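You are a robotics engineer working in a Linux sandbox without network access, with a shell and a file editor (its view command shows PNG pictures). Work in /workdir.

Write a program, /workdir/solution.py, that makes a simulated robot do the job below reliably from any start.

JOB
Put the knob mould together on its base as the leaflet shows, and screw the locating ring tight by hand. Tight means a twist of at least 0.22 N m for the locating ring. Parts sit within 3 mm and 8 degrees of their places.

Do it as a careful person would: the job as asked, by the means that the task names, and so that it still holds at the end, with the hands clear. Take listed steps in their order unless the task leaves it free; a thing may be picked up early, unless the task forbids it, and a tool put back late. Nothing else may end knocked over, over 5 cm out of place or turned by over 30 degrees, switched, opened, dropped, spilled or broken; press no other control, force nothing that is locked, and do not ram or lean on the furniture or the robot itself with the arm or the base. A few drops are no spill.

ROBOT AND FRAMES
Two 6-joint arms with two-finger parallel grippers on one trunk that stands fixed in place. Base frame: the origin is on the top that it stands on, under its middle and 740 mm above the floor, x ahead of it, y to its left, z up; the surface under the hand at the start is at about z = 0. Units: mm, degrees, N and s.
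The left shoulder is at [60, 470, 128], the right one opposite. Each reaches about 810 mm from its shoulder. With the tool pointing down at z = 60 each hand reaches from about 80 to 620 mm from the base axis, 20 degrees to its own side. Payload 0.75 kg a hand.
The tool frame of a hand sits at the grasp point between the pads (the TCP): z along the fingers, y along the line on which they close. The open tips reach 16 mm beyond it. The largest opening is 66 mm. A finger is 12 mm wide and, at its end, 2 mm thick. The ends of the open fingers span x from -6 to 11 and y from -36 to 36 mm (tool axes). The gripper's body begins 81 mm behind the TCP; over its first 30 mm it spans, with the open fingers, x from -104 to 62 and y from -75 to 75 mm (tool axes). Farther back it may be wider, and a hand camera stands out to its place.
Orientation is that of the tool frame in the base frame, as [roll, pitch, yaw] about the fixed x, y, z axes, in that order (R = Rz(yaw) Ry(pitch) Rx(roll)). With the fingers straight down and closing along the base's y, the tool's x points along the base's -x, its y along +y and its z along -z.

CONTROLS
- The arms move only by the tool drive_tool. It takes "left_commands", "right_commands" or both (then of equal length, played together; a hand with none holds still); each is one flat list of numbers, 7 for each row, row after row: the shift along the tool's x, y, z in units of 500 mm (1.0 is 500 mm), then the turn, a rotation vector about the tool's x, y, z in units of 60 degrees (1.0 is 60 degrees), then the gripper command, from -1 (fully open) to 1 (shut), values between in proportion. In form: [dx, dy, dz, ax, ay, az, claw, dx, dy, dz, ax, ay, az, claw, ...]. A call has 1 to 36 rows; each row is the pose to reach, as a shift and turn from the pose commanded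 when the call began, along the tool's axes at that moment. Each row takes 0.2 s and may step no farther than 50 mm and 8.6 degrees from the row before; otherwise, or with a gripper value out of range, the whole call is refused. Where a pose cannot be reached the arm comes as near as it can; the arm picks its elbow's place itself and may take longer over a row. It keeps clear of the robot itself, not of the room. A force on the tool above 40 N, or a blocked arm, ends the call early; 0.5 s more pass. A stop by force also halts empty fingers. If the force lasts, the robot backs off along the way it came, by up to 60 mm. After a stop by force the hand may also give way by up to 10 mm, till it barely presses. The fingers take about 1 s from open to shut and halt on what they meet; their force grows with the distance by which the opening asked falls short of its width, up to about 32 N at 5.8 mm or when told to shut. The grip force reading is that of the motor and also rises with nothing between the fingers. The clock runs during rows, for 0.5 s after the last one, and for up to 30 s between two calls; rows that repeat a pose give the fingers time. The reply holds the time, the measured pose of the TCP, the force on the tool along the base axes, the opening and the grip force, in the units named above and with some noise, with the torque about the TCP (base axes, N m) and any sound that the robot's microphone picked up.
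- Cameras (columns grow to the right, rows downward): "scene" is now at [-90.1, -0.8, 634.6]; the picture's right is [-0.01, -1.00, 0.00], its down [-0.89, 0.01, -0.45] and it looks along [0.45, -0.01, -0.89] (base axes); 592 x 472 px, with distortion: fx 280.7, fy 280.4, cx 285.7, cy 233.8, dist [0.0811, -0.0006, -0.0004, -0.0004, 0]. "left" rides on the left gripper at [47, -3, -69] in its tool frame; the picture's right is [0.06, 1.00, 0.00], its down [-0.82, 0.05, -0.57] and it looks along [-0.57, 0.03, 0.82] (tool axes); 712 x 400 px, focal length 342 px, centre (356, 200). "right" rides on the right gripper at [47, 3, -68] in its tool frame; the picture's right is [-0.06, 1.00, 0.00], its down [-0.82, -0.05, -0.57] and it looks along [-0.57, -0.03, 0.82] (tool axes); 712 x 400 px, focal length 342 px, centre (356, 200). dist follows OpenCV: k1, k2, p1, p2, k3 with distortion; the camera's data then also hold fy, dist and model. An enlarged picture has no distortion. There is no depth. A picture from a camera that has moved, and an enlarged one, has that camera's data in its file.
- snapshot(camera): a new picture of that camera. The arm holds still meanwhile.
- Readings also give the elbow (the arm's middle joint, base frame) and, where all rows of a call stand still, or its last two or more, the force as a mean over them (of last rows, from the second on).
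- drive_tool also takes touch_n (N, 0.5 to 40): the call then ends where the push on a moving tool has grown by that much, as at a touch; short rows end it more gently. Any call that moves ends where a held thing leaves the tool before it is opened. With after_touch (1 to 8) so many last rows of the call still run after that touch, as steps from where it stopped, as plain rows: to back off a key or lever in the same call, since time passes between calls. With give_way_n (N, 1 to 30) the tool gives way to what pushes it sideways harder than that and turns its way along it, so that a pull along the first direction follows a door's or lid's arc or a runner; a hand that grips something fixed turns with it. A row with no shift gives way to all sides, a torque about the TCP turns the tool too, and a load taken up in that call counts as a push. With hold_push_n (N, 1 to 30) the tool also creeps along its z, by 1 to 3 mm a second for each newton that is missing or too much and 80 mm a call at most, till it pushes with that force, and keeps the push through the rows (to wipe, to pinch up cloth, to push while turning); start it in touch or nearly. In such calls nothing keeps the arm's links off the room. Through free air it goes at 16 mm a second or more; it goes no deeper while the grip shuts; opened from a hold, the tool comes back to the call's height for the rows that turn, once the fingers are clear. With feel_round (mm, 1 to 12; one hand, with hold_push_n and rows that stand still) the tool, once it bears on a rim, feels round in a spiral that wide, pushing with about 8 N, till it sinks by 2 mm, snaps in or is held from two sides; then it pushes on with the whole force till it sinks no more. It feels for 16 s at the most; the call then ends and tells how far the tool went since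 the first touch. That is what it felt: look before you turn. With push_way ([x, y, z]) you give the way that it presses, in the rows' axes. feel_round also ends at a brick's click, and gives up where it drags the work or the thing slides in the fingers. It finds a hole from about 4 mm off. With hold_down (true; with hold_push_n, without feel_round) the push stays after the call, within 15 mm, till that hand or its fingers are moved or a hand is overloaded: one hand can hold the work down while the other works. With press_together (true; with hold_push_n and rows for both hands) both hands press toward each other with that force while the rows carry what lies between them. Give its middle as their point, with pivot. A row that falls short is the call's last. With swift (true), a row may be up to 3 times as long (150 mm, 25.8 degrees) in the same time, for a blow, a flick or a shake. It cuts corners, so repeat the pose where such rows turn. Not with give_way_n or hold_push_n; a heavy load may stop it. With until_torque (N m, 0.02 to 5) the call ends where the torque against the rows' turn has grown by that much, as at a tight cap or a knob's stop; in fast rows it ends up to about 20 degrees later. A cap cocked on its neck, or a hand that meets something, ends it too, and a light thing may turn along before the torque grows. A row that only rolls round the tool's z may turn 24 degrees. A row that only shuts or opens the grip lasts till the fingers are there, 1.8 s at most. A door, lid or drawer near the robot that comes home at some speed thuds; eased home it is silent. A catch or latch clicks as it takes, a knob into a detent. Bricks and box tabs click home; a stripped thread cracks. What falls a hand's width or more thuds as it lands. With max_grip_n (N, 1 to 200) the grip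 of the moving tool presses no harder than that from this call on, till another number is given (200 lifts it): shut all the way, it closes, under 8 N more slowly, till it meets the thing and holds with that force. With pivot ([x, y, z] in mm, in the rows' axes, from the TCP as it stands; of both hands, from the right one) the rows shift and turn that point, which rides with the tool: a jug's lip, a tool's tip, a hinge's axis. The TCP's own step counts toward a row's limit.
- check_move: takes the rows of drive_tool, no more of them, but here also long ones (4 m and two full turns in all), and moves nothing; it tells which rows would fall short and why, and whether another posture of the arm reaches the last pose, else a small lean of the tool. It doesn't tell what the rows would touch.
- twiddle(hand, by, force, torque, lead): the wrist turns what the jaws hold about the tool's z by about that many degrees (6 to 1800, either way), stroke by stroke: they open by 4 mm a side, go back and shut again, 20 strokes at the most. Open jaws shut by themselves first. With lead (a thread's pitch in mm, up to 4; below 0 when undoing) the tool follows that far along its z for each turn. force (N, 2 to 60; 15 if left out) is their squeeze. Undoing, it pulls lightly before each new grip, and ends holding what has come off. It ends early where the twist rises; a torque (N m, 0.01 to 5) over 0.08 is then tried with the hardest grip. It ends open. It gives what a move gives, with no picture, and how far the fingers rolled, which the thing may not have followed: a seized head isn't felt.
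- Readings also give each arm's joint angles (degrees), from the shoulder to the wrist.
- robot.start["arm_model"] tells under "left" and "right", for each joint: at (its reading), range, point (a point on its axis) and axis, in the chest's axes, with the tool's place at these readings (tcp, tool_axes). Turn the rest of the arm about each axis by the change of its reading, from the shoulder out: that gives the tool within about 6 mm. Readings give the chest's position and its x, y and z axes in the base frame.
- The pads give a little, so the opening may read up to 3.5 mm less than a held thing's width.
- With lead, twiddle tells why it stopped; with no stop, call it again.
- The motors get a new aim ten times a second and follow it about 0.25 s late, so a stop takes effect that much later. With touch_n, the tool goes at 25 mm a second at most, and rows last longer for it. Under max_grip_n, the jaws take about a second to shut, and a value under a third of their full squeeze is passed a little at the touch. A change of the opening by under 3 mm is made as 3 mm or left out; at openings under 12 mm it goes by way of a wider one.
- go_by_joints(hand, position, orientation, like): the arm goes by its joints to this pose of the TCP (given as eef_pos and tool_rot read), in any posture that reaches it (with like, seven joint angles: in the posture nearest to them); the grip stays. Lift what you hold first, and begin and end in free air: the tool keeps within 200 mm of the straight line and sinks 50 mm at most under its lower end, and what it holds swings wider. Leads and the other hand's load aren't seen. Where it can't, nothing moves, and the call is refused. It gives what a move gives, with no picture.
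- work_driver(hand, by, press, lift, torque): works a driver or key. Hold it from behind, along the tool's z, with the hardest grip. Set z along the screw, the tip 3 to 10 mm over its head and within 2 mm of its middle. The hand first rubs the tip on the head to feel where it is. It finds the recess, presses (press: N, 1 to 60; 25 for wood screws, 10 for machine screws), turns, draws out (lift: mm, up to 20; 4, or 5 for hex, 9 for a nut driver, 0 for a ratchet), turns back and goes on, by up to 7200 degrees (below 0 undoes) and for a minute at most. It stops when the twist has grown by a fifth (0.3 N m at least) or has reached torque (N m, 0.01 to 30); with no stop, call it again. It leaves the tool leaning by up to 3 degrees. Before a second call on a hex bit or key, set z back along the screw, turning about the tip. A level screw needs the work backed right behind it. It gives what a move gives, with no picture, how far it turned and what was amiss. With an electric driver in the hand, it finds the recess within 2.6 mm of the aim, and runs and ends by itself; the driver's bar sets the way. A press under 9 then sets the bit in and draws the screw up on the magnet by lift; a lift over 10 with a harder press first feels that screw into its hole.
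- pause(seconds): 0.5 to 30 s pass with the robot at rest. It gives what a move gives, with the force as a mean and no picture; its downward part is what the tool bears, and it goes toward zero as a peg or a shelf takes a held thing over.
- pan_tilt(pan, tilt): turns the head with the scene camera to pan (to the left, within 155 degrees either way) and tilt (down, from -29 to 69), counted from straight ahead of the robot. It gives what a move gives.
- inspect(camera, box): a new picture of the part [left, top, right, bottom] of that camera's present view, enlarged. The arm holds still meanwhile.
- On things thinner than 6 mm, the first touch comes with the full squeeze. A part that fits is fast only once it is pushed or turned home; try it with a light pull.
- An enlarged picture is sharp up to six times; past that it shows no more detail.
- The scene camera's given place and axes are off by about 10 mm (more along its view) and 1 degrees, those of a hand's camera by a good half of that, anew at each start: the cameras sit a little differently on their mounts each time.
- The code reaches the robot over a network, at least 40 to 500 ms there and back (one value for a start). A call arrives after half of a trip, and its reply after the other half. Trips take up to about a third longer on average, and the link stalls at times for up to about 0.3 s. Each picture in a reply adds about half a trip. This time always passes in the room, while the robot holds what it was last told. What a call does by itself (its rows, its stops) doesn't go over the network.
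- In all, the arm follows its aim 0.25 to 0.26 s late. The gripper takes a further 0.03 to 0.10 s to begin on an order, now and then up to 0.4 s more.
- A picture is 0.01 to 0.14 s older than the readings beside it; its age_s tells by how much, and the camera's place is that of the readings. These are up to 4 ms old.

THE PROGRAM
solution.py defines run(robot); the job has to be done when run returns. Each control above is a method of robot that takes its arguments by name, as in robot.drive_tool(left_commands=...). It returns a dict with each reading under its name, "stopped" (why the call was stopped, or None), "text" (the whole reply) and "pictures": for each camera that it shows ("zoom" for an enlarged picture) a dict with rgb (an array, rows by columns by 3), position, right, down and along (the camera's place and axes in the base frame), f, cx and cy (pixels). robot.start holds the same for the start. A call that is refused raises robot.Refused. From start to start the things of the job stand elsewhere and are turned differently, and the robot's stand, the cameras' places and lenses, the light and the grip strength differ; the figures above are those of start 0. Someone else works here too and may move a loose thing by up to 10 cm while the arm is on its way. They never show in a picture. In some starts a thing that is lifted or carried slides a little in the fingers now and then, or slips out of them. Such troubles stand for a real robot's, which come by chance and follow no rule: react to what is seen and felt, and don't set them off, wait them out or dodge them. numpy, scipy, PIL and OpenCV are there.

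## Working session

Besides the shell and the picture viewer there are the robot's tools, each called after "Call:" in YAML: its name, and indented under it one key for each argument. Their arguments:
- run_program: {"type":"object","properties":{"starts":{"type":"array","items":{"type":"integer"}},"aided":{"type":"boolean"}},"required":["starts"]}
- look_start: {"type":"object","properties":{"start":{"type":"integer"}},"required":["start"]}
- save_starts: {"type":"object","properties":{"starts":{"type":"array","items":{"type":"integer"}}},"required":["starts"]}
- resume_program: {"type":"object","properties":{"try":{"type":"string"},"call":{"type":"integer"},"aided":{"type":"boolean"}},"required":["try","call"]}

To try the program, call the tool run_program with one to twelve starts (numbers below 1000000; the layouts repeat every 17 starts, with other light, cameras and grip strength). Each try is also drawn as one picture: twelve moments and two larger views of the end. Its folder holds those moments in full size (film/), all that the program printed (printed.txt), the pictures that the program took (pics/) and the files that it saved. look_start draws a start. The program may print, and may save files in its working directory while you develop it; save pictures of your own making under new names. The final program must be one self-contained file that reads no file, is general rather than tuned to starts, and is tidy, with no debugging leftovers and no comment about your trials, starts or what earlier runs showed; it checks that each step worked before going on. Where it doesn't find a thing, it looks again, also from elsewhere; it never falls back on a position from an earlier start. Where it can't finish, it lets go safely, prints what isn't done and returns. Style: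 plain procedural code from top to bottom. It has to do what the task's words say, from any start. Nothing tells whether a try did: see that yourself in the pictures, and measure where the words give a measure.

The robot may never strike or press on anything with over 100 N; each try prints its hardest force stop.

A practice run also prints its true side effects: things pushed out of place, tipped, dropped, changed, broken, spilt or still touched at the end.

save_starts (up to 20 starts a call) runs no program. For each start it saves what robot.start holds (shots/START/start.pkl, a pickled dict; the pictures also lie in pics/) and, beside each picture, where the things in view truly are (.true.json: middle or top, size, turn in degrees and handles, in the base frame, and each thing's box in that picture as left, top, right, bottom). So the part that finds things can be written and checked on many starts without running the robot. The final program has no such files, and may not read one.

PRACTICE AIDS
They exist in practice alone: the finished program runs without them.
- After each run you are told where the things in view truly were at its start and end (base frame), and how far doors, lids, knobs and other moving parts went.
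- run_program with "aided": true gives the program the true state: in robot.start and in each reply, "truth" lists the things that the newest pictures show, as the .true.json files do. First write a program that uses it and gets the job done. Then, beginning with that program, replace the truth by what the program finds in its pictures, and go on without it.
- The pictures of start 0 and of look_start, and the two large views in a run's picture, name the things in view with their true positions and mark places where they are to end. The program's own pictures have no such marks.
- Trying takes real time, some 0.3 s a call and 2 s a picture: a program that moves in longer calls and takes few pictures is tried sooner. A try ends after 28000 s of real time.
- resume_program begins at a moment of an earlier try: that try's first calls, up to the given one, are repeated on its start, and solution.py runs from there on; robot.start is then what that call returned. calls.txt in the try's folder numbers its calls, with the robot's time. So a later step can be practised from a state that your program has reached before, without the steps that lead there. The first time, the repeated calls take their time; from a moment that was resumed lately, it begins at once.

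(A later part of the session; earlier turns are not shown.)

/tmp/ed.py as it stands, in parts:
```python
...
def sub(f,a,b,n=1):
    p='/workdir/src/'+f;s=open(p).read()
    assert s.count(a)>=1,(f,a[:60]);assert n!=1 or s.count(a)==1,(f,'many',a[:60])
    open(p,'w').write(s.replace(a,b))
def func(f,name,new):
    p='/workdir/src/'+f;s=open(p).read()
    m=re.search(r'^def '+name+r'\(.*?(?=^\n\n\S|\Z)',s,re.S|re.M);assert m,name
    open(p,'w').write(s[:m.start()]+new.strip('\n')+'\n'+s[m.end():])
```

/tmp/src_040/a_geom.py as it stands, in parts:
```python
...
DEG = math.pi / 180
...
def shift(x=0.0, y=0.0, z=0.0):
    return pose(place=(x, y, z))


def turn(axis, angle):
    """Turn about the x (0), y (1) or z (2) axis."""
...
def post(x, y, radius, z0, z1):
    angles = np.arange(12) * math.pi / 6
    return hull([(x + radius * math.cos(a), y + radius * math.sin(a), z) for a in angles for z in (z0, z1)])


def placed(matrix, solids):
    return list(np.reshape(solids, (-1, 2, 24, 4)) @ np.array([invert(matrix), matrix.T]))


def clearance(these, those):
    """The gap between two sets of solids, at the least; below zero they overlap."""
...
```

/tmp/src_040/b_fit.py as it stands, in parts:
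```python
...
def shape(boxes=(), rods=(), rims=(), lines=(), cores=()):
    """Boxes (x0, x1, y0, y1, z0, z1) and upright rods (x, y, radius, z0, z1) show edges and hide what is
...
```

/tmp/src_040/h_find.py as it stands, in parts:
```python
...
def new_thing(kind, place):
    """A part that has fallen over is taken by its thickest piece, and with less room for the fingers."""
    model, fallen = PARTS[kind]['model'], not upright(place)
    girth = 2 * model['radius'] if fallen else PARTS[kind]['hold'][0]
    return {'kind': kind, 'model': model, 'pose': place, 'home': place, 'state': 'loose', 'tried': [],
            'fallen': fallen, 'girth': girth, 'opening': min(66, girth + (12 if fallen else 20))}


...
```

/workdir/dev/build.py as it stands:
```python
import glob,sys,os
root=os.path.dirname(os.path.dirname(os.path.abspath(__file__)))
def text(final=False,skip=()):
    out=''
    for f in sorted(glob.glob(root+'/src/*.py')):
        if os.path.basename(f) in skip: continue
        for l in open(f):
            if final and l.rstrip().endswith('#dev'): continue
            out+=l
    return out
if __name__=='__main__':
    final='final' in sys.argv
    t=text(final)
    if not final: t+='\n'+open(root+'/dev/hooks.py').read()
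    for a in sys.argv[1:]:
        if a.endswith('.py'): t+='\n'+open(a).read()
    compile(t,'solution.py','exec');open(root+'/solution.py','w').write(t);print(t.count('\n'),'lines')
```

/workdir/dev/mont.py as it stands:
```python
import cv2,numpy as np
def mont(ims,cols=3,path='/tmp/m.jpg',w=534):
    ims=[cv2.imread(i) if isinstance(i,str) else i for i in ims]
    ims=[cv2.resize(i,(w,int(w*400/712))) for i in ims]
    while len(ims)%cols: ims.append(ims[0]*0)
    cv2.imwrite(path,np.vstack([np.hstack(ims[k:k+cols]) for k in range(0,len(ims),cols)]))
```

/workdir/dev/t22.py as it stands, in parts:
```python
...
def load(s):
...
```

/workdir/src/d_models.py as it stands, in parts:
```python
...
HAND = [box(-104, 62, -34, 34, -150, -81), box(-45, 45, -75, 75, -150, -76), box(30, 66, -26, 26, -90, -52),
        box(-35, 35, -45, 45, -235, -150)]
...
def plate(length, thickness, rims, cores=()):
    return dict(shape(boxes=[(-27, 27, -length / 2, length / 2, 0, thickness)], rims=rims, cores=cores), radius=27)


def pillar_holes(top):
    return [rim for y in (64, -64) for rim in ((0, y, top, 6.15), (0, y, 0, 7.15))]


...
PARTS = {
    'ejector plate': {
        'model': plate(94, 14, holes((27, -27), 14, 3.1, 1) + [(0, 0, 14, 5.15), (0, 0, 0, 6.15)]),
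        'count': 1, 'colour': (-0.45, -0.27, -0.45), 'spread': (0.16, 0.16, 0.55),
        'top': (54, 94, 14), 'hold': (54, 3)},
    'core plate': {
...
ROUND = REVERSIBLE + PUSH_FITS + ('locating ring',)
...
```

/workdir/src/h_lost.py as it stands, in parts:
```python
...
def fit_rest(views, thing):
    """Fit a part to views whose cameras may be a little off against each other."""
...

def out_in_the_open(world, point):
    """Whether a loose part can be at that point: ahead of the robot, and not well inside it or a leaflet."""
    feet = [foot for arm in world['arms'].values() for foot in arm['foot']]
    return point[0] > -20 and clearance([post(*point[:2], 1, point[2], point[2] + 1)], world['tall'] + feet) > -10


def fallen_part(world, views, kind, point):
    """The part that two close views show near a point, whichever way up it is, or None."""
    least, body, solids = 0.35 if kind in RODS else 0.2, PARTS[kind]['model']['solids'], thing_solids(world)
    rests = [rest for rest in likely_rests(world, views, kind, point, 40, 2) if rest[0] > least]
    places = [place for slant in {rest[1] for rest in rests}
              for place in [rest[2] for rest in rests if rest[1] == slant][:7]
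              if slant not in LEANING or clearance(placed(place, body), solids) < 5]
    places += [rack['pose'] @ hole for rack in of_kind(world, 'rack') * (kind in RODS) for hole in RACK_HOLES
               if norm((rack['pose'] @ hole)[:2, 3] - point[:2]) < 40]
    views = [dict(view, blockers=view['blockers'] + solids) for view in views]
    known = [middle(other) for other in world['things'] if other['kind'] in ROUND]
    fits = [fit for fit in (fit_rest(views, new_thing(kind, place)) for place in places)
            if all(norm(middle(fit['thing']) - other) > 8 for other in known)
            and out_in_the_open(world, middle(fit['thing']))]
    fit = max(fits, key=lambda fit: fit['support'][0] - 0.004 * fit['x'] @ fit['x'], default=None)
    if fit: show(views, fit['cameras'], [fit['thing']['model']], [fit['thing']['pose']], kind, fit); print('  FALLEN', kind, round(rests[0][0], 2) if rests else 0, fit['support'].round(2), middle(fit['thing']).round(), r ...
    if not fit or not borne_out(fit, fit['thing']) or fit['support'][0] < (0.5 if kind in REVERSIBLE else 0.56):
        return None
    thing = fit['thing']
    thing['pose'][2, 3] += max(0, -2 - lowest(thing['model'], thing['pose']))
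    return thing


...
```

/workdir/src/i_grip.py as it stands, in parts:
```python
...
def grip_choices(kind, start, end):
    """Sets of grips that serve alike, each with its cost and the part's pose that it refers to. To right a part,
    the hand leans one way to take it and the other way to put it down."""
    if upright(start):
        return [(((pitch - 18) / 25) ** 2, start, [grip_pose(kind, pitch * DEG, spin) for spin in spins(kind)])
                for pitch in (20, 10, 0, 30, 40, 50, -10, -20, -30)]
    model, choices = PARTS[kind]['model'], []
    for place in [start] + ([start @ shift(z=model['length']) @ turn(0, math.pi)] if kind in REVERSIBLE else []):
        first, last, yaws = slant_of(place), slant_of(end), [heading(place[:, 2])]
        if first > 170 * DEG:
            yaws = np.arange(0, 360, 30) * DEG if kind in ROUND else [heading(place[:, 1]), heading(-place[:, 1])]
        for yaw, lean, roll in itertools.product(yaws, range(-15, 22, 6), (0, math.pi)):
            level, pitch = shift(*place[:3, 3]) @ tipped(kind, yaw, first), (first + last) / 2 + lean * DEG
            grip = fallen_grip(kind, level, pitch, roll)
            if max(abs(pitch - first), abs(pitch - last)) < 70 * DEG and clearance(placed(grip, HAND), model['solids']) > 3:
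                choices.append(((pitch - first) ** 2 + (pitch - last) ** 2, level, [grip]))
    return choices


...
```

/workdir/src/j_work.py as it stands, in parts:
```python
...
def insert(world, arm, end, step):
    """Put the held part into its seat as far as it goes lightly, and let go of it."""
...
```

```bash
cd /workdir; sed -n 330,570p src/j_work.py
```

```text
    plan = best_plan(world, carry_plans(world, thing, thing['pose'], [seat]))
    if not plan:
        raise Trouble(f"the {thing['kind']} is stuck out of reach")
    take_hold(world, plan)
    arm = plan['arm']
    arm['sway'] = thing['pose'] @ invert(true_tool(arm) @ arm['grip'])
    lower(world, arm, seat)
    bear_down(world, arm, seat, (3, 6, 10, 14))
    let_go(world, arm)


def confirm(world, thing, step, watcher=None):
    """See to it that a part that is at its seat sits home. Returns whether it does."""
    tight = thing['kind'] in PUSH_FITS
    thing.update(new_thing(thing['kind'], step['seat']), pose=thing['pose'])
    for attempt in range(4):
        thing['state'] = 'lost'
        height = height_in_seat(world, thing, step, None if attempt else watcher)
        if height is None:
            return False
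        if height < (1.2 * min(attempt, 2) if tight else step['rest'] + 2.6):
            thing.update(pose=step['seat'] @ shift(z=min(height, step['rest']) if step['rest'] else 0), state='fitted')
            return True
        if attempt < 3:
            (press_home if tight else push_home)(world, thing, step)
    raise Trouble(f"the {thing['kind']} does not go home")


# ---------------------------------------------------------------- screwing the ring down

def grip_ring(world, arm, centre, roll, offset):
    """Shut the fingers on the ring from straight above, with its axis at that x of the tool."""
    q = inverse(arm, shift(*centre) @ tool_axes(0, 0))
    q[5] = roll
    roll_wrist(world, arm, roll - arm['q'][5])
    settle(world, arm, forward(arm, q) @ shift(-offset), FINGERTIP, 0.6)
    set_jaws(world, arm, 0)
    if abs(arm['width'] - PARTS['locating ring']['hold'][0]) > 4.5:
        raise Trouble('the locating ring is not between the fingers')


def run_on(world, arm, centre):
    """One long stroke with a light push. Returns the twist that it takes, or None where the ring begins to bind."""
    grip_ring(world, arm, centre, -125 * DEG, 0)
    steer(world, arm, [pressing(arm, arm['q'], np.zeros(3), -2 * UP)], learn=False)
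    try:
        roll_wrist(world, arm, 250 * DEG, until_torque=0.15)
    except Trouble:
        return None
    return arm['twist']


def nip_up(world, arm, centre, wanted):
    """A short stroke in small steps, with the ring in the middle of the pads. Returns the twist that it kept up."""
    grip_ring(world, arm, centre, 0, 3.5)
    twists, kept = [0.0], 0.0
    while len(twists) < 12 and kept < wanted:
        roll_wrist(world, arm, 2 * DEG)
        twists.append(arm['twist'])
        kept = max(kept, min(twists[-2:]))
    print('  NIP', wanted, twists, arm['width'])  #dev
    return kept


def screw_down(world, arm, centre, binds):
    """Turn the ring until it bears the twist asked for, with something to spare, on top of the wrist's own friction."""
    frictions, spare = [0.08], 0.1
    for _ in range(16):
        wanted, twist = np.median(frictions) + TIGHT + spare, 0.0
        if binds:
            twist = nip_up(world, arm, centre, wanted)
            binds = twist > wanted / 2
            spare = max(0.04, spare - 0.02 * binds)
        else:
            friction = run_on(world, arm, centre)
            print('  RUN', friction, round(arm['read'][5] / DEG), round(arm['twist'], 2), round(arm['force']), arm['width'])  #dev
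            binds = friction is None or friction > wanted / 2
            frictions += [] if binds else [friction]
        relax(world, arm)
        set_jaws(world, arm, 58)
        if twist >= wanted:
            return
    raise Trouble('the locating ring does not get tight')


def screw_tight(world, step):
    """Screw the ring down, first putting it back if it has come off. Returns whether it is down and tight."""
    kind = step['kind']
    if not of_kind(world, kind, 'fitted') and not advance(world, step):
        return False
    ring = of_kind(world, kind, 'fitted')[0]
    height = ring['pose'][2, 3] - step['seat'][2, 3]
    grips = [grip_pose(kind, 0, spin) @ shift(2.5) for spin in spins(kind)]
    park_both(world)
    plan = best_plan(world, carry_plans(world, ring, ring['pose'], [step['seat']], [(0, ring['pose'], grips)]))
    if not plan:
        raise Trouble(f'the {kind} is out of reach')
    arm = plan['arm']
    reach_for(world, arm, ring, plan['grip'])
    checkpoint(world, 'screw')  #dev
    ring['state'] = 'lost'
    screw_down(world, arm, (ring['pose'] @ plan['grip'])[:3, 3] - height * UP, height < 1)
    lift(world, arm, 45)
    roll_wrist(world, arm, -arm['q'][5])
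    height = height_in_seat(world, ring, step)
    if height is not None:
        ring['state'] = 'fitted'
    return height is not None and height < 2.2


# ---------------------------------------------------------------- the job

TIGHT = 0.22  # N m

# The leaflet's steps: the part, its seat on the base (y, z), and the heights over that seat at which it
# first meets anything and at which it is caught.
STEPS = [('ejector plate', 0, 14, 34, 16), ('ejector pin', 27, 16, 12, 6), ('ejector pin', -27, 16, 12, 6),
         ('spring', 27, 28, 48, 38), ('spring', -27, 28, 48, 38),
         ('guide pillar', 64, 26, 22, 14), ('guide pillar', -64, 26, 22, 14), ('core plate', 0, 48, 44, 22),
         ('core insert', 27, 56, 20, 12), ('core insert', -27, 56, 20, 12), ('cavity plate', 0, 66, 26, 7),
         ('sprue bush', 0, 67.4, 19, 16.8), ('locating ring', 0, 86, 16, 9)]


def new_step(world, kind, y, z, entry, hold):
    """The ring rests on its thread until it is turned."""
    return {'kind': kind, 'seat': world['base']['pose'] @ shift(0, y, z), 'entry': entry, 'caught': hold,
            'rest': 5 * (kind == 'locating ring')}


def clear_hands(world, step):
    """Put back what a hand still holds, unless it is in its seat, and take both hands out of the way."""
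    for arm in sorted(world['arms'].values(), key=lambda arm: (arm['held'] is not None, -true_tool(arm)[2, 3])):
        relax(world, arm)
        if arm['held'] and caught(arm, step):
            let_go(world, arm)
        elif arm['held']:
            lift(world, arm, 45)
            see_grip(world, arm)
            put_back(world, arm)
        elif arm['claw'] > 0.95:
            set_jaws(world, arm, min(66, arm['width'] + 20))
        if true_tool(arm)[2, 3] < 160:
            slide(world, arm, drawn_back(true_tool(arm), 40), 8.0)
        with contextlib.suppress(Trouble):  # the other hand may still be in its way
            park(world, arm)
    park_both(world)


def advance(world, step):
    """Do the next thing that a step needs. Returns whether the step is done."""
    kind, seat = step['kind'], step['seat']
    for thing in of_kind(world, kind, 'lost') + of_kind(world, kind, 'loose'):
        if norm((thing['pose'] - seat)[:2, 3]) < 25 and confirm(world, thing, step):
            return True
        if thing['state'] == 'lost':
            find_again(world, thing)
    if not of_kind(world, kind, 'loose'):
        find_missing(world, kind)
    park_both(world)
    things = of_kind(world, kind, 'loose')
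    things = [thing for thing in things if thing['fallen'] or norm((thing['pose'] - seat)[:2, 3]) < 80][:1] or things
    direct = best_plan(world, [plan for thing in things for plan in seat_plans(world, thing, thing['pose'], seat)])
    bar = direct['cost'] if direct else math.inf
    if bar > (12 if kind in RODS and not things[0]['fallen'] else 4):
        relays = [plan for thing in things for plan in relay_plans(world, thing, seat) if plan['cost'] < bar]
        relay = best_plan(world, relays)
        awkward = (relay['cost'] if relay else bar) > (20 if kind in ROUND else 5)
        pull = awkward and drag_plan(world, things[0], seat)
        if pull:
            drag(world, pull)
            return False
        if relay:
            move_aside(world, relay)
            return False
    if not direct:
        raise Trouble(f'no way to bring the {kind} to its seat')
    arm, thing = direct['arm'], direct['thing']
    pick_up(world, direct)
    insert(world, arm, direct['end'], step)
    return confirm(world, thing, step, other_arm(world, arm))


def recover(world, step):
    """Get both hands free and clear after a mishap. Returns whether they are."""
    for _ in range(3):
        try:
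            clear_hands(world, step)
            return True
        except (Trouble, world['robot'].Refused) as trouble:
            print(f'Clearing the hands again: {trouble}.')
    return False


def do_step(world, row, work):
    """Keep at a step of the leaflet until it is done."""
    troubled = False
    for _ in range(14):
        try:
            if troubled:
                find_mould(world)
            troubled = False
            if work(world, new_step(world, *row)):
                return
        except (Trouble, world['robot'].Refused) as trouble:
            print(f'Trying again: {trouble}.')
            checkpoint(world, 'trouble')  #dev
            troubled = True
            if not recover(world, new_step(world, *row)):
                break
    raise Trouble(f'the {row[0]} could not be fitted')


def stand_back(world):
    """Lower what is still held until it is borne, let go, and take the hands away."""
    for arm in world['arms'].values():
        with contextlib.suppress(Trouble, world['robot'].Refused):
            if arm['held']:
                lower(world, arm, shift(z=-held_pose(arm)[2, 3]) @ held_pose(arm))
        with contextlib.suppress(Trouble, world['robot'].Refused):
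            if arm['held']:
                let_go(world, arm)
            park(world, arm)


def run(robot):
    world, to_do = None, [f'fit the {row[0]}' for row in STEPS] + ['screw the locating ring tight']
    try:
        world = wake(robot)
        survey(world)
        for row, work in [(row, advance) for row in STEPS] + [(STEPS[-1], screw_tight)]:
            do_step(world, row, work)
            to_do.pop(0)
        print('The mould is put together and its locating ring is tight.')
    except (Trouble, robot.Refused) as trouble:
        print(f"Giving up: {trouble}. Not done: {', '.join(to_do)}.")
    if world:
        stand_back(world)
```

```bash
cd /workdir; sed -n 1,60p src/d_models.py; grep -n "def borne_out" -A14 src/*.py; grep -n "def refine" -A48 src/b_fit.py; grep -n "def upright" -B6 -A6 src/*.py | head -40
```

```text
# ---------------------------------------------------------------- the hand and the parts (mm)

@functools.cache
def finger_solids(width, margin=0.0):
    """The two fingers in the tool's frame, grown by a margin."""
    solids = []
    for side in (1, -1):
        corners = [(-0.4, 0, 16), (9.4, 0, 16), (-0.4, 2.2, 16), (9.4, 2.2, 16), (-17.3, 4.7, -30), (19, 4.7, -30),
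                   (-14, 18, -20), (16.6, 18, -20), (-30, 9, -62), (25, 9, -62), (-30, 40, -62), (25, 40, -62)]
        solids.append(hull([(x, side * (width / 2 + y), z) for x, y, z in corners], margin))
    return solids


def finger_model(width):
    lines = []
    for side in (1, -1):
        y = side * width / 2
        lines += [((-0.39, y, 16), (9.39, y, 16)), ((-0.39, y, 16), (-17.24, y + side * 4.7, -30)),
                  ((9.39, y + side * 2.23, 16), (16.6, y + side * 17.91, -20))]
    return shape(lines=lines)


HAND = [box(-104, 62, -34, 34, -150, -81), box(-45, 45, -75, 75, -150, -76), box(30, 66, -26, 26, -90, -52),
        box(-35, 35, -45, 45, -235, -150)]
FOREARM, UPPER_ARM = [box(-30, 310, -45, 45, -35, 35)], [box(0, 320, -50, 50, -45, 45)]


def arm_solids(arm, q, width):
    elbow, _, tool = frames(arm, q)
    return placed(tool, finger_solids(round(width)) + HAND) + placed(elbow, FOREARM) \
        + placed(shift(*arm['shoulder']) @ turn(2, q[0]) @ turn(1, q[1]), UPPER_ARM)


LEAFLET = hull([(x, y, z) for x, z in ((0, 0), (94, 265), (99, 265), (193, 0)) for y in (-212, 212)])


def holes(ys, top, radius, bevel):
    """The rims of bevelled holes in a row along y."""
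    return [rim for y in ys for rim in ((0, y, top, radius + bevel), (0, y, top - bevel, radius, bevel))]


BASE = shape(boxes=[(-27, 27, 48, 80, 14, 48), (-27, 27, -80, -48, 14, 48)], rods=[(0, 0, 5, 14, 32)],
             rims=holes((64, -64), 48, 6.1, 1.2) + [(0, 0, 34, 3), (0, 0, 32, 5), (0, 0, 14, 5)],
             lines=loop(-45, 45, -100, 100, 1.5) + loop(-45, 45, -100, 100, 12.5) + loop(-43.5, 43.5, -98.5, 98.5, 14),
             cores=[hull([(a * (45 - inset), b * (100 - inset), z) for a in (1, -1) for b in (1, -1)
                          for z, inset in ((0, 0), (12.5, 0), (14, 1.5))])])


def turned_part(pieces, rims=()):
    """A round part from its pieces (radius, z0, z1, bevel at the foot, bevel at the top)."""
    rods = [(0, 0, radius, z0 + foot, z1 - top) for radius, z0, z1, foot, top in pieces]
    own = {rim for radius, z0, z1, foot, top in pieces
           for rim in ((0, 0, z0 + foot, radius), (0, 0, z1 - top, radius), (0, 0, z1, radius - top))}
    model = shape(rods=rods, rims=sorted(own) + list(rims))
    return dict(model, radius=max(piece[0] for piece in pieces), length=pieces[-1][2])


def plate(length, thickness, rims, cores=()):
src/h_find.py:132:def borne_out(fit, thing):
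src/h_find.py-133-    """Whether a picture shows enough of the edges of a part. Coils and reflections break up its outline."""
src/h_find.py-134-    least = 0.4 if thing['fallen'] else 0.5 if thing['kind'] == 'spring' else 0.6
src/h_find.py-135-    return fit['support'][0] > least and fit['borne'][:, 0].sum() > 30
src/h_find.py-136-
src/h_find.py-137-
src/h_find.py-138-def share(fit):
src/h_find.py-139-    return fit['borne'].sum() / max(fit['sought'].sum(), 100)
src/h_find.py-140-
src/h_find.py-141-
src/h_find.py-142-def aligned(view, fixed, thing):
src/h_find.py-143-    """A view with its camera corrected on things that are fixed, which that thing may partly hide."""
src/h_find.py-144-    rest = dict(view, camera=view['arm']['sway'] @ view['camera'],
src/h_find.py-145-                blockers=view['blockers'] + placed(thing['pose'], thing['model']['solids']))
src/h_find.py-146-    models, places = [other['model'] for other in fixed], [other['pose'] for other in fixed]
158:def refine(views, models, layout, x, reaches=(4, 2.5, 1.5)):
159-    """Pull the models onto the nearest edges. layout(x) gives the poses of the cameras and of the models;
160-    x is expected to be about 0 +- 1. Returns x, its covariance and, per view and model, the edge points
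161-    that were borne out and those that were looked for."""
162-    x, images = np.array(x, float), [toned(view) for view in views]
163-    weight, borne, sought = np.eye(len(x)), *np.zeros((2, len(views), len(models)))
164-    for reach in reaches:
165-        seen = sightings(views, models, layout, x)
166-        for s in seen:
167-            s['gaps'], s['met'] = nearest_edges(images[s['view']], s['pixels'], s['normals'], reach + s['noise'])
168-            s['rows'] = (s['slopes'] * s['normals']).sum(2).T
169-        step = np.zeros(len(x))
170-        for _ in range(6):
171-            weight, pull = np.eye(len(x)), -x
172-            for s in seen:
173-                miss = (s['gaps'] - s['rows'] @ step) / max(s['noise'] * 1.5, reach * 0.4)
174-                trust = s['met'] / (1 + miss ** 2) ** 2 / s['noise'] ** 2 / max(1.0, len(miss) / 60)
175-                weight, pull = weight + (s['rows'].T * trust) @ s['rows'], pull + (s['rows'].T * trust) @ s['gaps']
176-                borne[s['view'], s['model']] = (s['met'] & (abs(miss) < 1.3)).sum()
177-                sought[s['view'], s['model']] = len(miss)
178-            step = np.linalg.solve(weight, pull)
179-        x += step
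180-    return {'x': x, 'covariance': np.linalg.inv(weight), 'borne': borne, 'sought': sought,
181-            'support': borne.sum(0) / np.maximum(sought.sum(0), 12)}
src/a_geom.py-71-
src/a_geom.py-72-
src/a_geom.py-73-def slant_of(matrix):
src/a_geom.py-74-    return math.acos(min(1.0, max(-1.0, matrix[2, 2])))
src/a_geom.py-75-
src/a_geom.py-76-
src/a_geom.py:77:def upright(matrix):
src/a_geom.py-78-    return slant_of(matrix) < 45 * DEG
src/a_geom.py-79-
src/a_geom.py-80-
src/a_geom.py-81-def tool_axes(azimuth, pitch):
src/a_geom.py-82-    """Fingers down, camera looking toward azimuth, fingers leaning that way by pitch."""
src/a_geom.py-83-    return turn(2, azimuth) @ turn(1, math.pi - pitch)
```

```bash
cd /workdir; sed -i "s/if '119' in f and int(re.findall(r'views(\\\\d+)',f)\[0\])>6: continue/pass/" dev/t55.py; grep -n "pass" dev/t55.py; ls runs/040_start119/views*.pkl | wc -l; (timeout 560 python dev/t55.py 0 > /tmp/t55_0.txt 2>&1 &) ; timeout 560 python dev/t55.py 1 > /tmp/t55_1.txt 2>&1; sleep 5; cat /tmp/t55_0.txt /tmp/t55_1.txt | grep -v FALLEN | sort
```

```text
13:    pass
24
036:71 1 ejec 180 [(0.4, 238), (0.79, 391), (0.35, 157)] 8
036:71 3 ejec 0 [(0.96, 599), (0.92, 484), (0.44, 198)] 10
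036:71 4 ejec 0 [(0.98, 632), (0.92, 509), (0.43, 245)] 10
036:71 5 ejec 0 [(0.91, 574), (0.84, 453), (0.4, 213)] 12
036:89 1 core None [None, (0.27, 168), None] 4
036:89 3 core 179 [(0.84, 706), (0.85, 508), None] 9
036:89 4 cavi 1 [(0.83, 529), (0.83, 432), (0.36, 236)] 8
040:114 1 ejec 0 [(0.93, 570), (0.86, 438), None] 9
040:114 6 core 180 [(0.84, 674), (0.77, 431), None] 5
040:114 7 cavi None [None, None, None] 3
040:114 9 cavi 0 [(0.94, 576), (0.89, 436), None] 7
040:115 1 ejec None [(0.32, 183), (0.42, 176), None] 5
040:115 10 core 20 [(0.91, 717), (0.88, 477), None] 9
040:115 14 cavi 1 [(0.98, 686), (0.9, 526), None] 8
040:115 3 ejec 1 [(0.97, 616), (0.92, 499), None] 8
040:115 8 core None [None, None, None] 3
040:116 1 ejec None [(0.3, 172), (0.34, 161), None] 4
040:116 10 cavi 0 [(0.91, 489), (0.9, 378), None] 8
040:116 11 cavi 1 [(0.92, 557), (0.9, 444), None] 6
040:116 3 ejec 0 [(0.95, 605), (0.91, 498), (0.47, 251)] 12
040:116 8 core 180 [(0.84, 633), (0.85, 434), (0.37, 217)] 9
040:116 9 cavi 0 [(0.91, 486), (0.91, 382), None] 7
040:117 1 ejec None [(0.23, 115), None, None] 3
040:117 11 core 0 [(0.92, 758), (0.9, 524), None] 9
040:117 13 cavi 0 [(0.95, 656), (0.91, 524), (0.28, 164)] 8
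040:117 3 ejec 180 [(0.8, 503), (0.99, 534), (0.24, 138)] 8
040:117 9 core None [None, None, None] 3
040:118 1 ejec None [(0.33, 202), None, None] 3
040:118 22 core 0 [(0.8, 658), (0.78, 448), None] 7
040:118 24 cavi None [(0.22, 139), None, None] 4
040:118 26 cavi 0 [(0.94, 680), (0.88, 532), None] 9
040:118 3 ejec 1 [(0.96, 600), (0.91, 484), None] 8
040:119 1 ejec None [(0.28, 164), (0.33, 148), None] 3
040:119 12 core None [None, None, None] 3
040:119 14 core 179 [(0.64, 551), (0.93, 583), None] 8
040:119 15 core 179 [(0.63, 545), (0.92, 572), None] 8
040:119 16 core 179 [(0.62, 540), (0.92, 571), None] 7
040:119 17 core 179 [(0.64, 551), (0.94, 584), None] 8
040:119 18 core 179 [(0.64, 552), (0.93, 583), None] 7
040:119 19 core 179 [(0.63, 544), (0.91, 568), None] 7
040:119 20 core 179 [(0.63, 530), (0.93, 562), None] 7
040:119 21 core 179 [(0.63, 546), (0.92, 573), None] 7
040:119 22 core 179 [(0.63, 534), (0.92, 561), None] 8
040:119 23 core 179 [(0.64, 551), (0.93, 581), None] 7
040:119 24 core 179 [(0.64, 555), (0.93, 580), None] 8
040:119 3 ejec 179 [(0.91, 547), (0.93, 468), None] 11
040:122 1 ejec 1 [(0.93, 612), (0.93, 523), None] 7
040:122 3 core 179 [(0.84, 688), (0.85, 497), None] 7
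040:122 8 cavi 1 [(0.87, 593), (0.9, 504), None] 9
040:125 1 ejec None [None, (0.22, 87), None] 2
040:125 10 core 179 [(0.77, 642), (0.77, 458), None] 9
040:125 15 cavi 1 [(0.87, 524), (0.85, 417), (0.3, 180)] 10
040:125 3 ejec 15 [(0.91, 528), (0.9, 434), (0.37, 213)] 13
040:125 8 core 179 [(0.46, 338), (0.58, 322), None] 5
```

```bash
cd /workdir; cat > dev/t56.py <<'E'
import sys,pickle,cv2,numpy as np
ims=[]
for a in sys.argv[1:]:
    r,s,n=a.split(':')
    views,t=pickle.load(open(f'runs/{r}_start{s}/views{n}.pkl','rb'))
    row=[cv2.resize(np.uint8(v['rgb'])[...,::-1],(560,int(560*v['rgb'].shape[0]/v['rgb'].shape[1]))) for v in views[:2]]
    h=max(x.shape[0] for x in row)
    row=np.hstack([np.pad(x,((0,h-x.shape[0]),(0,0),(0,0))) for x in row])
    cv2.putText(row,a,(5,20),0,0.7,(0,255,255),2);ims.append(row)
cv2.imwrite('/tmp/m.jpg',np.vstack(ims))
E
ls runs/036_start71/views1* ; python dev/t56.py 036:71:1 040:125:8 040:117:3 040:119:14 2>&1 | tail -3
```

```text
runs/036_start71/views1.jpg
runs/036_start71/views1.pkl
```

View /tmp/m.jpg

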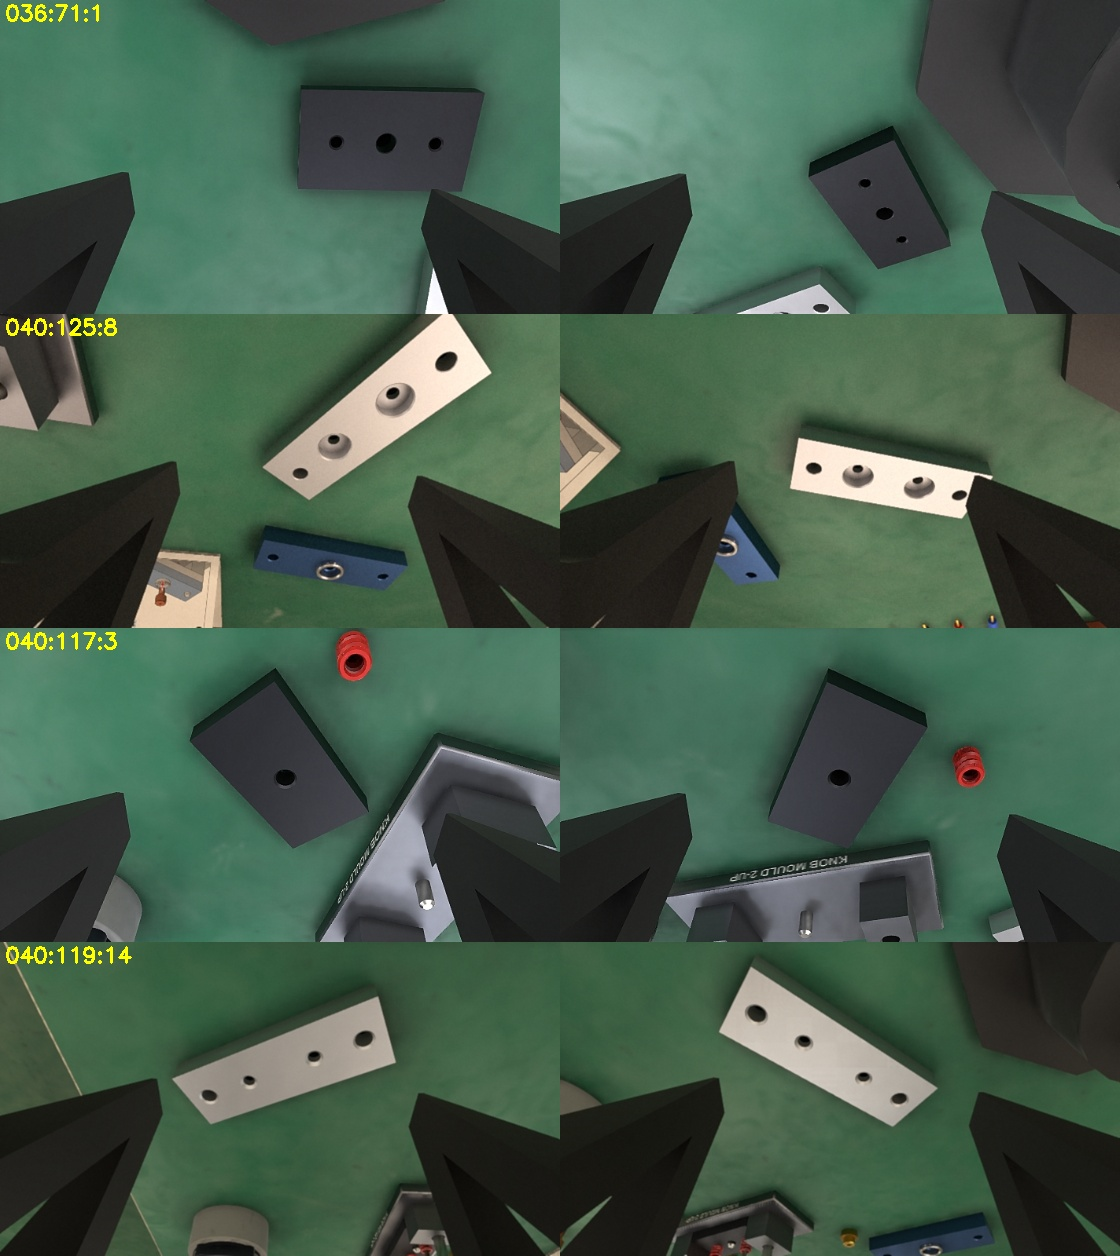

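```bash
cd /workdir; cat dev/ed.py; python - <<'E'
import sys; sys.path.insert(0,'dev')
s=open('src/h_lost.py').read()
s=s.replace('''def out_in_the_open(world, point):''','''def face_up(views, fit):
    """The faces of a plate differ in little but their holes, so it is also fitted the other way up."""
    kind, place = fit['thing']['kind'], fit['thing']['pose']
    other = fit_rest(views, new_thing(kind, place @ shift(z=PARTS[kind]['top'][2]) @ turn(0, math.pi)))
    return max(fit, other, key=lambda one: one['support'][0] * one['borne'].sum() * (1 - 0.1 * one['thing']['fallen']))


def out_in_the_open(world, point):''')
s=s.replace('''default=None)
    if fit: show''','''default=None)
    if fit and kind not in ROUND:
        fit = face_up(views, fit)
    if fit: show''')
open('src/h_lost.py','w').write(s)
E
grep -n "def new_thing" -A14 src/*.py; grep -n "\bplate\b" src/[a-e]*.py | grep -v "plate'" | head; python dev/lint.py
```

```text
import re
def sub(f,a,b,n=1):
    p='/workdir/src/'+f;s=open(p).read()
    assert s.count(a)>=1,(f,a[:60]);assert n!=1 or s.count(a)==1,(f,'many',a[:60])
    open(p,'w').write(s.replace(a,b))
def func(f,name,new):
    p='/workdir/src/'+f;s=open(p).read()
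    m=re.search(r'^def '+name+r'\(.*?(?=^\n\n\S|\Z)',s,re.S|re.M);assert m,name
    open(p,'w').write(s[:m.start()]+new.strip('\n')+'\n'+s[m.end():])
src/h_find.py:219:def new_thing(kind, place):
src/h_find.py-220-    """A part that has fallen over is taken by its thickest piece, and with less room for the fingers."""
src/h_find.py-221-    model, fallen = PARTS[kind]['model'], not upright(place)
src/h_find.py-222-    girth = 2 * model['radius'] if fallen else PARTS[kind]['hold'][0]
src/h_find.py-223-    return {'kind': kind, 'model': model, 'pose': place, 'home': place, 'state': 'loose', 'tried': [],
src/h_find.py-224-            'fallen': fallen, 'girth': girth, 'opening': min(66, girth + (12 if fallen else 20))}
src/h_find.py-225-
src/h_find.py-226-
src/h_find.py-227-def of_kind(world, kind, state=None):
src/h_find.py-228-    return [thing for thing in world['things'] if thing['kind'] == kind and state in (None, thing['state'])]
src/h_find.py-229-
src/h_find.py-230-
src/h_find.py-231-def missing(world, kind):
src/h_find.py-232-    return len(of_kind(world, kind)) < PARTS[kind]['count']
src/h_find.py-233-
src/d_models.py:60:def plate(length, thickness, rims, cores=()):
src/d_models.py:72:        'model': plate(94, 14, holes((27, -27), 14, 3.1, 1) + [(0, 0, 14, 5.15), (0, 0, 0, 6.15)]),
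src/d_models.py:76:        'model': plate(160, 18, holes((27, -27), 18, 12.15, 1) + pillar_holes(18)),
src/d_models.py:80:        'model': plate(160, 20, pillar_holes(20) + [(0, 0, 27, 14.2), (0, 0, 27, 12.2)], [post(0, 0, 15.5, 20, 26.9)]),
src/d_models.py:118:LEANING = (18, 62, 75)  # a plate or a rod stays at these slants only against something
src/d_models.py:122:    """The axes of a part that slants toward yaw. A plate leans sideways, but is turned over end over end."""
src/e_move.py:9:    plate = arm['held'] is not None and arm['held']['kind'] not in ROUND
src/e_move.py:11:        [[-0.15, -0.6 - 2.3 * shoulder - 0.5 * plate, -2.3 * elbow - 0.2 * plate, -0.15 - 8 * roll, -0.2, -0.2],
src/e_move.py:12:         [0.15, 0.3 - 0.7 * shoulder - 0.25 * plate, -0.2 * plate, 0.15 - 8 * roll, 0.2, 0.2]])
unused top ['run']
shadows in lags {'plate'}
2322 lines; >120: 1 >130: 0 max 124
once: ['down', 'along', 'position', 'point', 'chest position', 'tcp', 'zoom', ' errors and the base', 'the base is not to be seen', 's view and the watching hand', 'the locating ring is not between the fingers', 'the locating ring does not get tight', 'screw the locating ring tight']
1428 def out_in_the_open(world, point):
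1447 and out_in_the_open(world, middle(fit['thing']))]
1478 if merit > 0.12 and out_in_the_open(world, point) and all(norm((point - other)[:2]) > 40 for other in places):
2274 print(f'Clearing the hands again: {trouble}.')
2289 print(f'Trying again: {trouble}.')
2316 print('The mould is put together and its locating ring is tight.')
2318 print(f"Giving up: {trouble}. Not done: {', '.join(to_do)}.")
```

```bash
cd /workdir; cat dev/step_main.py dev/resume.txt dev/drop.py dev/fall_main.py dev/job_main.py; ls runs/040_start117 | head -40; ls runs/040_start119/w_* | head -20
```

```text
def run(robot):
    np.set_printoptions(precision=2,suppress=True,linewidth=170)
    sys.stdout=open('out.txt','w',buffering=1)
    try:
        k,world=pickle.load(open(open('/workdir/dev/resume.txt').read().strip(),'rb'));world['robot']=robot
        STEP[0]=k;print('STEP',k)
        recover(world,new_step(world,*STEPS[k]))
        do_step(world,STEPS[k],advance)
        park_both(world)
        print('DONE')
    except Exception as e: traceback.print_exc(file=sys.stdout);print('FAILED',e)
/workdir/runs/034_start60/w_01_trouble_525.pkl
# practice only: let a held part go in mid-carry
DROP=[None];OPEN_AT=[None]
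_as_rows,_send=as_rows,send
def as_rows(arm,aims):
    out=_as_rows(arm,aims)
    if OPEN_AT[0] is not None:
        rows=next(iter(out.values()))
        for k in range(max(0,len(aims)-OPEN_AT[0]),len(aims)): rows[7*k+6]=float(np.clip(1-(arm['width']+9)/33.5,-1,1))
    return out
def send(world,arm,aims,**options):
    if DROP[0] is not None and arm['held'] and sys._getframe(1).f_code.co_name=='glide':
        k=max(6,int(len(aims)*DROP[0]));DROP[0]=None
        if k>30: _send(world,arm,aims[:k-20]);aims=aims[k-20:];k=20
        OPEN_AT[0]=4
        try: _send(world,arm,aims[:k])
        finally:
            OPEN_AT[0]=None;print('DROPPED at',true_tool(arm)[:3,3].round())
    else: _send(world,arm,aims,**options)
_pick_up=pick_up;ARMED=[None]
def pick_up(world,plan):
    _pick_up(world,plan)
    DROP[0],ARMED[0]=ARMED[0],None
def run(robot):
    np.set_printoptions(precision=2,suppress=True,linewidth=170)
    sys.stdout=open('out.txt','w',buffering=1)
    first=0
    try:
        if robot.start['clock']>1:
            first,world=pickle.load(open(open('/workdir/dev/resume.txt').read().strip(),'rb'));world['robot']=robot
        else:
            world=wake(robot);survey(world)
            print('found',len(world['things'])-1)
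        rnd=np.random.default_rng(int(abs(world['base']['pose'][0,3])*1000))
        drops=[0,7,10]+list(rnd.choice([1,2,3,4,5,6,8,9,11,12],2,replace=False))
        for k,row in enumerate(STEPS+STEPS[-1:]):
            if k<first: continue
            STEP[0]=k;checkpoint(world,'step');print('STEP',k,row[0],round(world['clock']),'fit',SHOWN[0]+1,'cpu',round(time.process_time()))
            ARMED[0]=rnd.uniform(0.25,0.8) if k in drops and not (first and k==first) else None
            try: do_step(world,row,advance if k<13 else screw_tight)
            except Trouble as t:
                print('STEP FAILED',t)
                if k in (0,7,10,12): break
                forget(world,[x for x in of_kind(world,row[0]) if x['state']=='lost' or x['fallen'] and x['state']!='fitted'])
        park_both(world)
        print('DONE')
    except Exception as e: traceback.print_exc(file=sys.stdout);print('FAILED',e)
    print('cpu',round(time.process_time()),'mem',resource.getrusage(0).ru_maxrss//1000)
def run(robot):
    np.set_printoptions(precision=2,suppress=True,linewidth=170)
    sys.stdout=open('out.txt','w',buffering=1)
    first=0
    try:
        if robot.start['clock']>1:
            first,world=pickle.load(open(open('/workdir/dev/resume.txt').read().strip(),'rb'));world['robot']=robot
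            for t in world['things'][1:]: t.update({**new_thing(t['kind'],t['pose']),**t,'model':PARTS[t['kind']]['model']})
        else:
            world=wake(robot);survey(world)
            print('found',len(world['things'])-1)
        for k,row in enumerate(STEPS+STEPS[-1:]):
            if k<first: continue
            STEP[0]=k;checkpoint(world,'step');print('STEP',k,row[0],round(world['clock']),'fit',SHOWN[0]+1)
            do_step(world,row,advance if k<13 else screw_tight)
        park_both(world)
        print('DONE')
    except Exception as e: traceback.print_exc(file=sys.stdout);print('FAILED',e)
    print('cpu',round(time.process_time()),'mem',resource.getrusage(0).ru_maxrss//1000)
calls.txt
film
film.png
fit001.jpg
fit002.jpg
fit003.jpg
fit004.jpg
fit005.jpg
fit006.jpg
fit007.jpg
fit008.jpg
fit009.jpg
fit010.jpg
fit011.jpg
fit012.jpg
fit013.jpg
fit014.jpg
fit015.jpg
fit016.jpg
fit017.jpg
fit018.jpg
fit019.jpg
fit020.jpg
fit021.jpg
fit022.jpg
fit023.jpg
fit024.jpg
fit025.jpg
fit026.jpg
fit027.jpg
fit028.jpg
fit029.jpg
fit030.jpg
fit031.jpg
fit032.jpg
fit033.jpg
fit034.jpg
fit035.jpg
fit036.jpg
fit037.jpg
runs/040_start119/w_00_step_321.pkl
runs/040_start119/w_00_trouble_351.pkl
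runs/040_start119/w_01_step_582.pkl
runs/040_start119/w_02_step_658.pkl
runs/040_start119/w_03_step_727.pkl
runs/040_start119/w_03_trouble_767.pkl
runs/040_start119/w_04_step_972.pkl
runs/040_start119/w_05_step_1065.pkl
runs/040_start119/w_05_trouble_1109.pkl
runs/040_start119/w_05_trouble_1287.pkl
runs/040_start119/w_06_step_1490.pkl
runs/040_start119/w_07_step_1605.pkl
runs/040_start119/w_07_trouble_1746.pkl
runs/040_start119/w_07_trouble_1861.pkl
runs/040_start119/w_07_trouble_1915.pkl
runs/040_start119/w_07_trouble_1968.pkl
runs/040_start119/w_07_trouble_2020.pkl
runs/040_start119/w_07_trouble_2074.pkl
runs/040_start119/w_07_trouble_2126.pkl
runs/040_start119/w_07_trouble_2179.pkl
```

```bash
cd /workdir; python - <<'E'
import sys; sys.path.insert(0,'dev')
from ed import *
s=open('src/d_models.py').read()
s=s.replace("def plate(length","def flat_part(length").replace("'model': plate(","'model': flat_part(")
s=s.replace("""'model': flat_part(160, 20, pillar_holes(20) + [(0, 0, 27, 14.2), (0, 0, 27, 12.2)], [post(0, 0, 15.5, 20, 26.9)]),""",
"""'model': flat_part(160, 20, pillar_holes(20) + [(0, 0, 27, 14.2), (0, 0, 27, 12.2)],
                           cores=[post(0, 0, 15.5, 20, 26.9)]),""")
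open('src/d_models.py','w').write(s)
sub('i_grip.py',"""            if max(abs(pitch - first), abs(pitch - last)) < 70 * DEG and clearance(placed(grip, HAND), model['solids']) > 3:
""","""            steep = max(abs(pitch - first), abs(pitch - last)) < 70 * DEG
            if steep and (kind in ROUND or clearance(placed(grip, HAND), model['solids']) > 3):
""")
E
python dev/lint.py | head -4; grep -n "checkpoint" -B1 -A8 dev/build.py dev/*.py | grep -A10 "def checkpoint" | head -14; ls runs/040_start117/w_* | head -5; grep -n "" runs/040_start117/calls.txt | sed -n '1,3p'; head -20 runs/040_start117/out.txt | cut -c1-170
(timeout 500 python dev/t55.py 0 > /tmp/t55_0.txt 2>&1 &) ; timeout 500 python dev/t55.py 1 > /tmp/t55_1.txt 2>&1; sleep 8; cat /tmp/t55_0.txt /tmp/t55_1.txt | grep -v FALLEN | sort | awk '{printf "%s#%s %s %s; ", $1,$2,$3,$4}'
```

```text
unused top ['run']
2324 lines; >120: 0 >130: 0 max 120
once: ['down', 'along', 'position', 'point', 'chest position', 'tcp', 'zoom', ' errors and the base', 'the base is not to be seen', 's view and the watching hand', 'the locating ring is not between the fingers', 'the locating ring does not get tight', 'screw the locating ring tight']
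1429 def out_in_the_open(world, point):
dev/hooks.py:24:def checkpoint(world,tag):
dev/hooks.py-25-    name=f"w_{STEP[0]:02d}_{tag}_{world['clock']:.0f}.pkl"
dev/hooks.py-26-    pickle.dump((STEP[0],{k:v for k,v in world.items() if k!='robot'}),open(name,'wb'))
dev/hooks.py:27:    if tag!='step': print('   checkpoint',name)
dev/hooks.py-28-def dump(views,thing):
dev/hooks.py-29-    DUMPS[0]+=1
dev/hooks.py-30-    pickle.dump(([{k:x for k,x in v.items() if k not in('colours','table')} for v in views],thing),open(f'views{DUMPS[0]}.pkl','wb'))
dev/hooks.py-31-    if views: cv2.imwrite(f'views{DUMPS[0]}.jpg',np.hstack([v['rgb'] for v in views[:2]])[:,:,::-1]);print('   dumped',DUMPS[0],thing['pose'][:3,3])
--
dev/job_main.py-13-            if k<first: continue
dev/job_main.py:14:            STEP[0]=k;checkpoint(world,'step');print('STEP',k,row[0],round(world['clock']),'fit',SHOWN[0]+1)
--
dev/synth_main.py:85:def checkpoint(*a): pass
dev/synth_main.py-86-def one_layout(seed,proto,log):
runs/040_start117/w_00_step_251.pkl
runs/040_start117/w_00_trouble_278.pkl
runs/040_start117/w_01_step_453.pkl
runs/040_start117/w_01_trouble_1159.pkl
runs/040_start117/w_01_trouble_1429.pkl
1:1 1.3 s go_by_joints
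2:2 3.5 s go_by_joints
3:3 4.7 s drive_tool
found 14
STEP 0 ejector plate 251 fit 15 cpu 37
PLAN ejector plate left 1.3 [146. 308.   1.] [237. 109.  14.] [-61. -95. 140.  -0.  45. -51.] [-64. -60.  93.  -0.  58.  26.]
  grip [0.94, 0.94, 0.94] [ 0.   0.3  0.2 -0.  -0.2 -0. ]
DROPPED at [219. 148. 131.]
Trying again: the ejector plate is not between the fingers.
   checkpoint w_00_trouble_278.pkl
  MOULD [ 0.3  1.  -0.6  0.1  0.   0. ] [np.float64(0.86), np.float64(0.86), np.float64(0.86), np.float64(0.86), np.float64(0.32)]
   dumped 1 [218.42 150.04  24.  ]
  fit018 ejector plate sup [0.23] n [68 46] x [ 0.3  0.9  0.9 -0.5  1.6  0.4]
  FALLEN ejector plate 0.23 [0.23] [182. 123.  18.] 25 146
   dumped 2 [218.45 149.97   0.  ]
   dumped 3 [120. 168.  10.]
  FALLEN ejector plate 0.66 [0.8] [123. 168.   8.] 0 -136
PLAN ejector plate left 0.9 [123. 168.  -0.] [237. 109.  14.] [-83. -77. 121.  11.  39. -51.] [-62. -65. 101.  -7.  46.  33.]
  fit020 ejector plate sup [0.7] n [170] x [-0.3 -0.1  0.1 -0.6 -0.8  0. ]
  fit021 ejector plate sup [0.69] n [202] x [-0.2  0.1  0.1 -0.  -0.1 -0.1]
  fit022 ejector plate sup [0.62] n [150] x [ 0.1 -0.1 -0.3  0.  -0.  -0. ]
  grip [0.62, 0.62, 0.62] [-0.1  0.2  0.4 -0.   0.   0. ]
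  fit023 ejector plate sup [0.68 0.93] n [143 264] x [-0.  -0.   0.1  0.   0.1  0. ]
036:71#1 ejec 0; 036:71#3 ejec 0; 036:71#4 ejec 0; 036:71#5 ejec 0; 036:89#1 core None; 036:89#3 core 1; 036:89#4 cavi 1; 040:114#1 ejec 0; 040:114#6 core 0; 040:114#7 cavi None; 040:114#9 cavi 0; 040:115#1 ejec None; 040:115#10 core 20; 040:115#14 cavi 1; 040:115#3 ejec 1; 040:115#8 core None; 040:116#1 ejec None; 040:116#10 cavi 0; 040:116#11 cavi 1; 040:116#3 ejec 0; 040:116#8 core 0; 040:116#9 cavi 0; 040:117#1 ejec None; 040:117#11 core 0; 040:117#13 cavi 0; 040:117#3 ejec 180; 040:117#9 core None; 040:118#1 ejec None; 040:118#22 core 0; 040:118#24 cavi None; 040:118#26 cavi 0; 040:118#3 ejec 1; 040:119#1 ejec None; 040:119#12 core None; 040:119#14 core 179; 040:119#15 core 179; 040:119#16 core 179; 040:119#17 core 179; 040:119#18 core 179; 040:119#19 core 179; 040:119#20 core 179; 040:119#21 core 179; 040:119#22 core 179; 040:119#23 core 179; 040:119#24 core 179; 040:119#3 ejec 1; 040:122#1 ejec 1; 040:122#3 core 1; 040:122#8 cavi 1; 040:125#1 ejec None; 040:125#10 core 1; 040:125#15 cavi 1; 040:125#3 ejec 15; 040:125#8 core 179; 
```

```bash
cd /workdir; python - <<'E'
import sys; sys.path.insert(0,'dev')
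from ed import *
func('h_lost.py','face_up','''
def face_up(views, fit):
    """The faces of a plate differ in little but their holes, so it is also fitted the other way up."""
    kind, place = fit['thing']['kind'], fit['thing']['pose']
    other = fit_rest(views, new_thing(kind, place @ shift(z=PARTS[kind]['top'][2]) @ turn(0, math.pi)))
    up, down = sorted((fit, other), key=lambda one: one['thing']['fallen'])
    return down if down['support'][0] > max(0.75, up['support'][0] + 0.1) else up
''')
E
awk '$2>272 && $2<284' runs/040_start117/calls.txt; awk '$2>1740 && $2<1752' runs/040_start119/calls.txt
echo /workdir/runs/040_start117/w_00_trouble_278.pkl > dev/resume.txt; python dev/build.py dev/step_main.py; python -c "
import pickle;k,w=pickle.load(open('runs/040_start117/w_00_trouble_278.pkl','rb'));print(w['clock'])
k,w=pickle.load(open('runs/040_start119/w_07_trouble_1746.pkl','rb'));print(w['clock'])"
```

```text
202 272.5 s check_move
203 277.7 s drive_tool
204 278.7 s drive_tool
205 279.7 s drive_tool
206 281.3 s drive_tool
207 281.3 s check_move
208 283.7 s drive_tool
209 283.8 s check_move
1110 1741.2 s drive_tool
1111 1741.5 s snapshot
1112 1742.5 s check_move
1113 1746.3 s drive_tool
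1114 1747.5 s drive_tool
1115 1748.7 s drive_tool
1116 1750.5 s drive_tool
1117 1750.8 s check_move
2399 lines
277.7
1746.3
```

Call:
resume_program:
  try: "040_start117"
  call: 203

```text
start 117: the program ran to its end; ended at 926 s after 466 calls; force stops 5, the hardest at 40 N; side effects: km ejector is still touched; picture: runs/041_start117/film.png
truly, at the start (base frame, mm): core plate middle [289.0, 330.0, 9.0], turned -68.0 degrees; cavity plate middle [479.0, 406.0, 14.0], turned 177.0 degrees; ejector pin middle [305.0, -55.0, 34.0], turned -90.0 degrees; guide pillar middle [305.0, -205.0, 37.0], turned -90.0 degrees; return spring middle [257.0, -283.0, 10.0], turned 172.0 degrees; core insert middle [341.0, 130.0, 10.0], turned 145.0 degrees; ejector pin middle [305.0, -105.0, 34.0], turned -90.0 degrees; guide pillar middle [305.0, -255.0, 37.0], turned -90.0 degrees; mould base middle [240.0, 110.0, 24.0], turned -90.0 degrees; mould leaflet middle [531.0, 136.0, 133.0], turned -100.0 degrees
truly, at the end (base frame, mm): ejector plate middle [199.0, 51.0, 60.0], turned -97.0 degrees; core plate middle [289.0, 330.0, 9.0], turned -68.0 degrees; ejector pin middle [305.0, -55.0, 34.0], turned -90.0 degrees; guide pillar middle [305.0, -205.0, 37.0], turned -90.0 degrees; return spring middle [257.0, -283.0, 10.0], turned 172.0 degrees; core insert middle [341.0, 130.0, 10.0], turned 145.0 degrees; ejector pin middle [305.0, -105.0, 34.0], turned -90.0 degrees; guide pillar middle [305.0, -255.0, 37.0], turned -90.0 degrees; return spring middle [137.0, 237.0, 10.0], turned 161.0 degrees; core insert middle [191.0, -290.0, 10.0], turned -55.0 degrees; sprue bush middle [204.0, -214.0, 18.0], turned 67.0 degrees; locating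 ring middle [226.0, -41.0, 10.0], turned 104.0 degrees; mould base middle [240.0, 110.0, 24.0], turned -90.0 degrees; mould leaflet middle [531.0, 136.0, 133.0], turned -100.0 degrees
```

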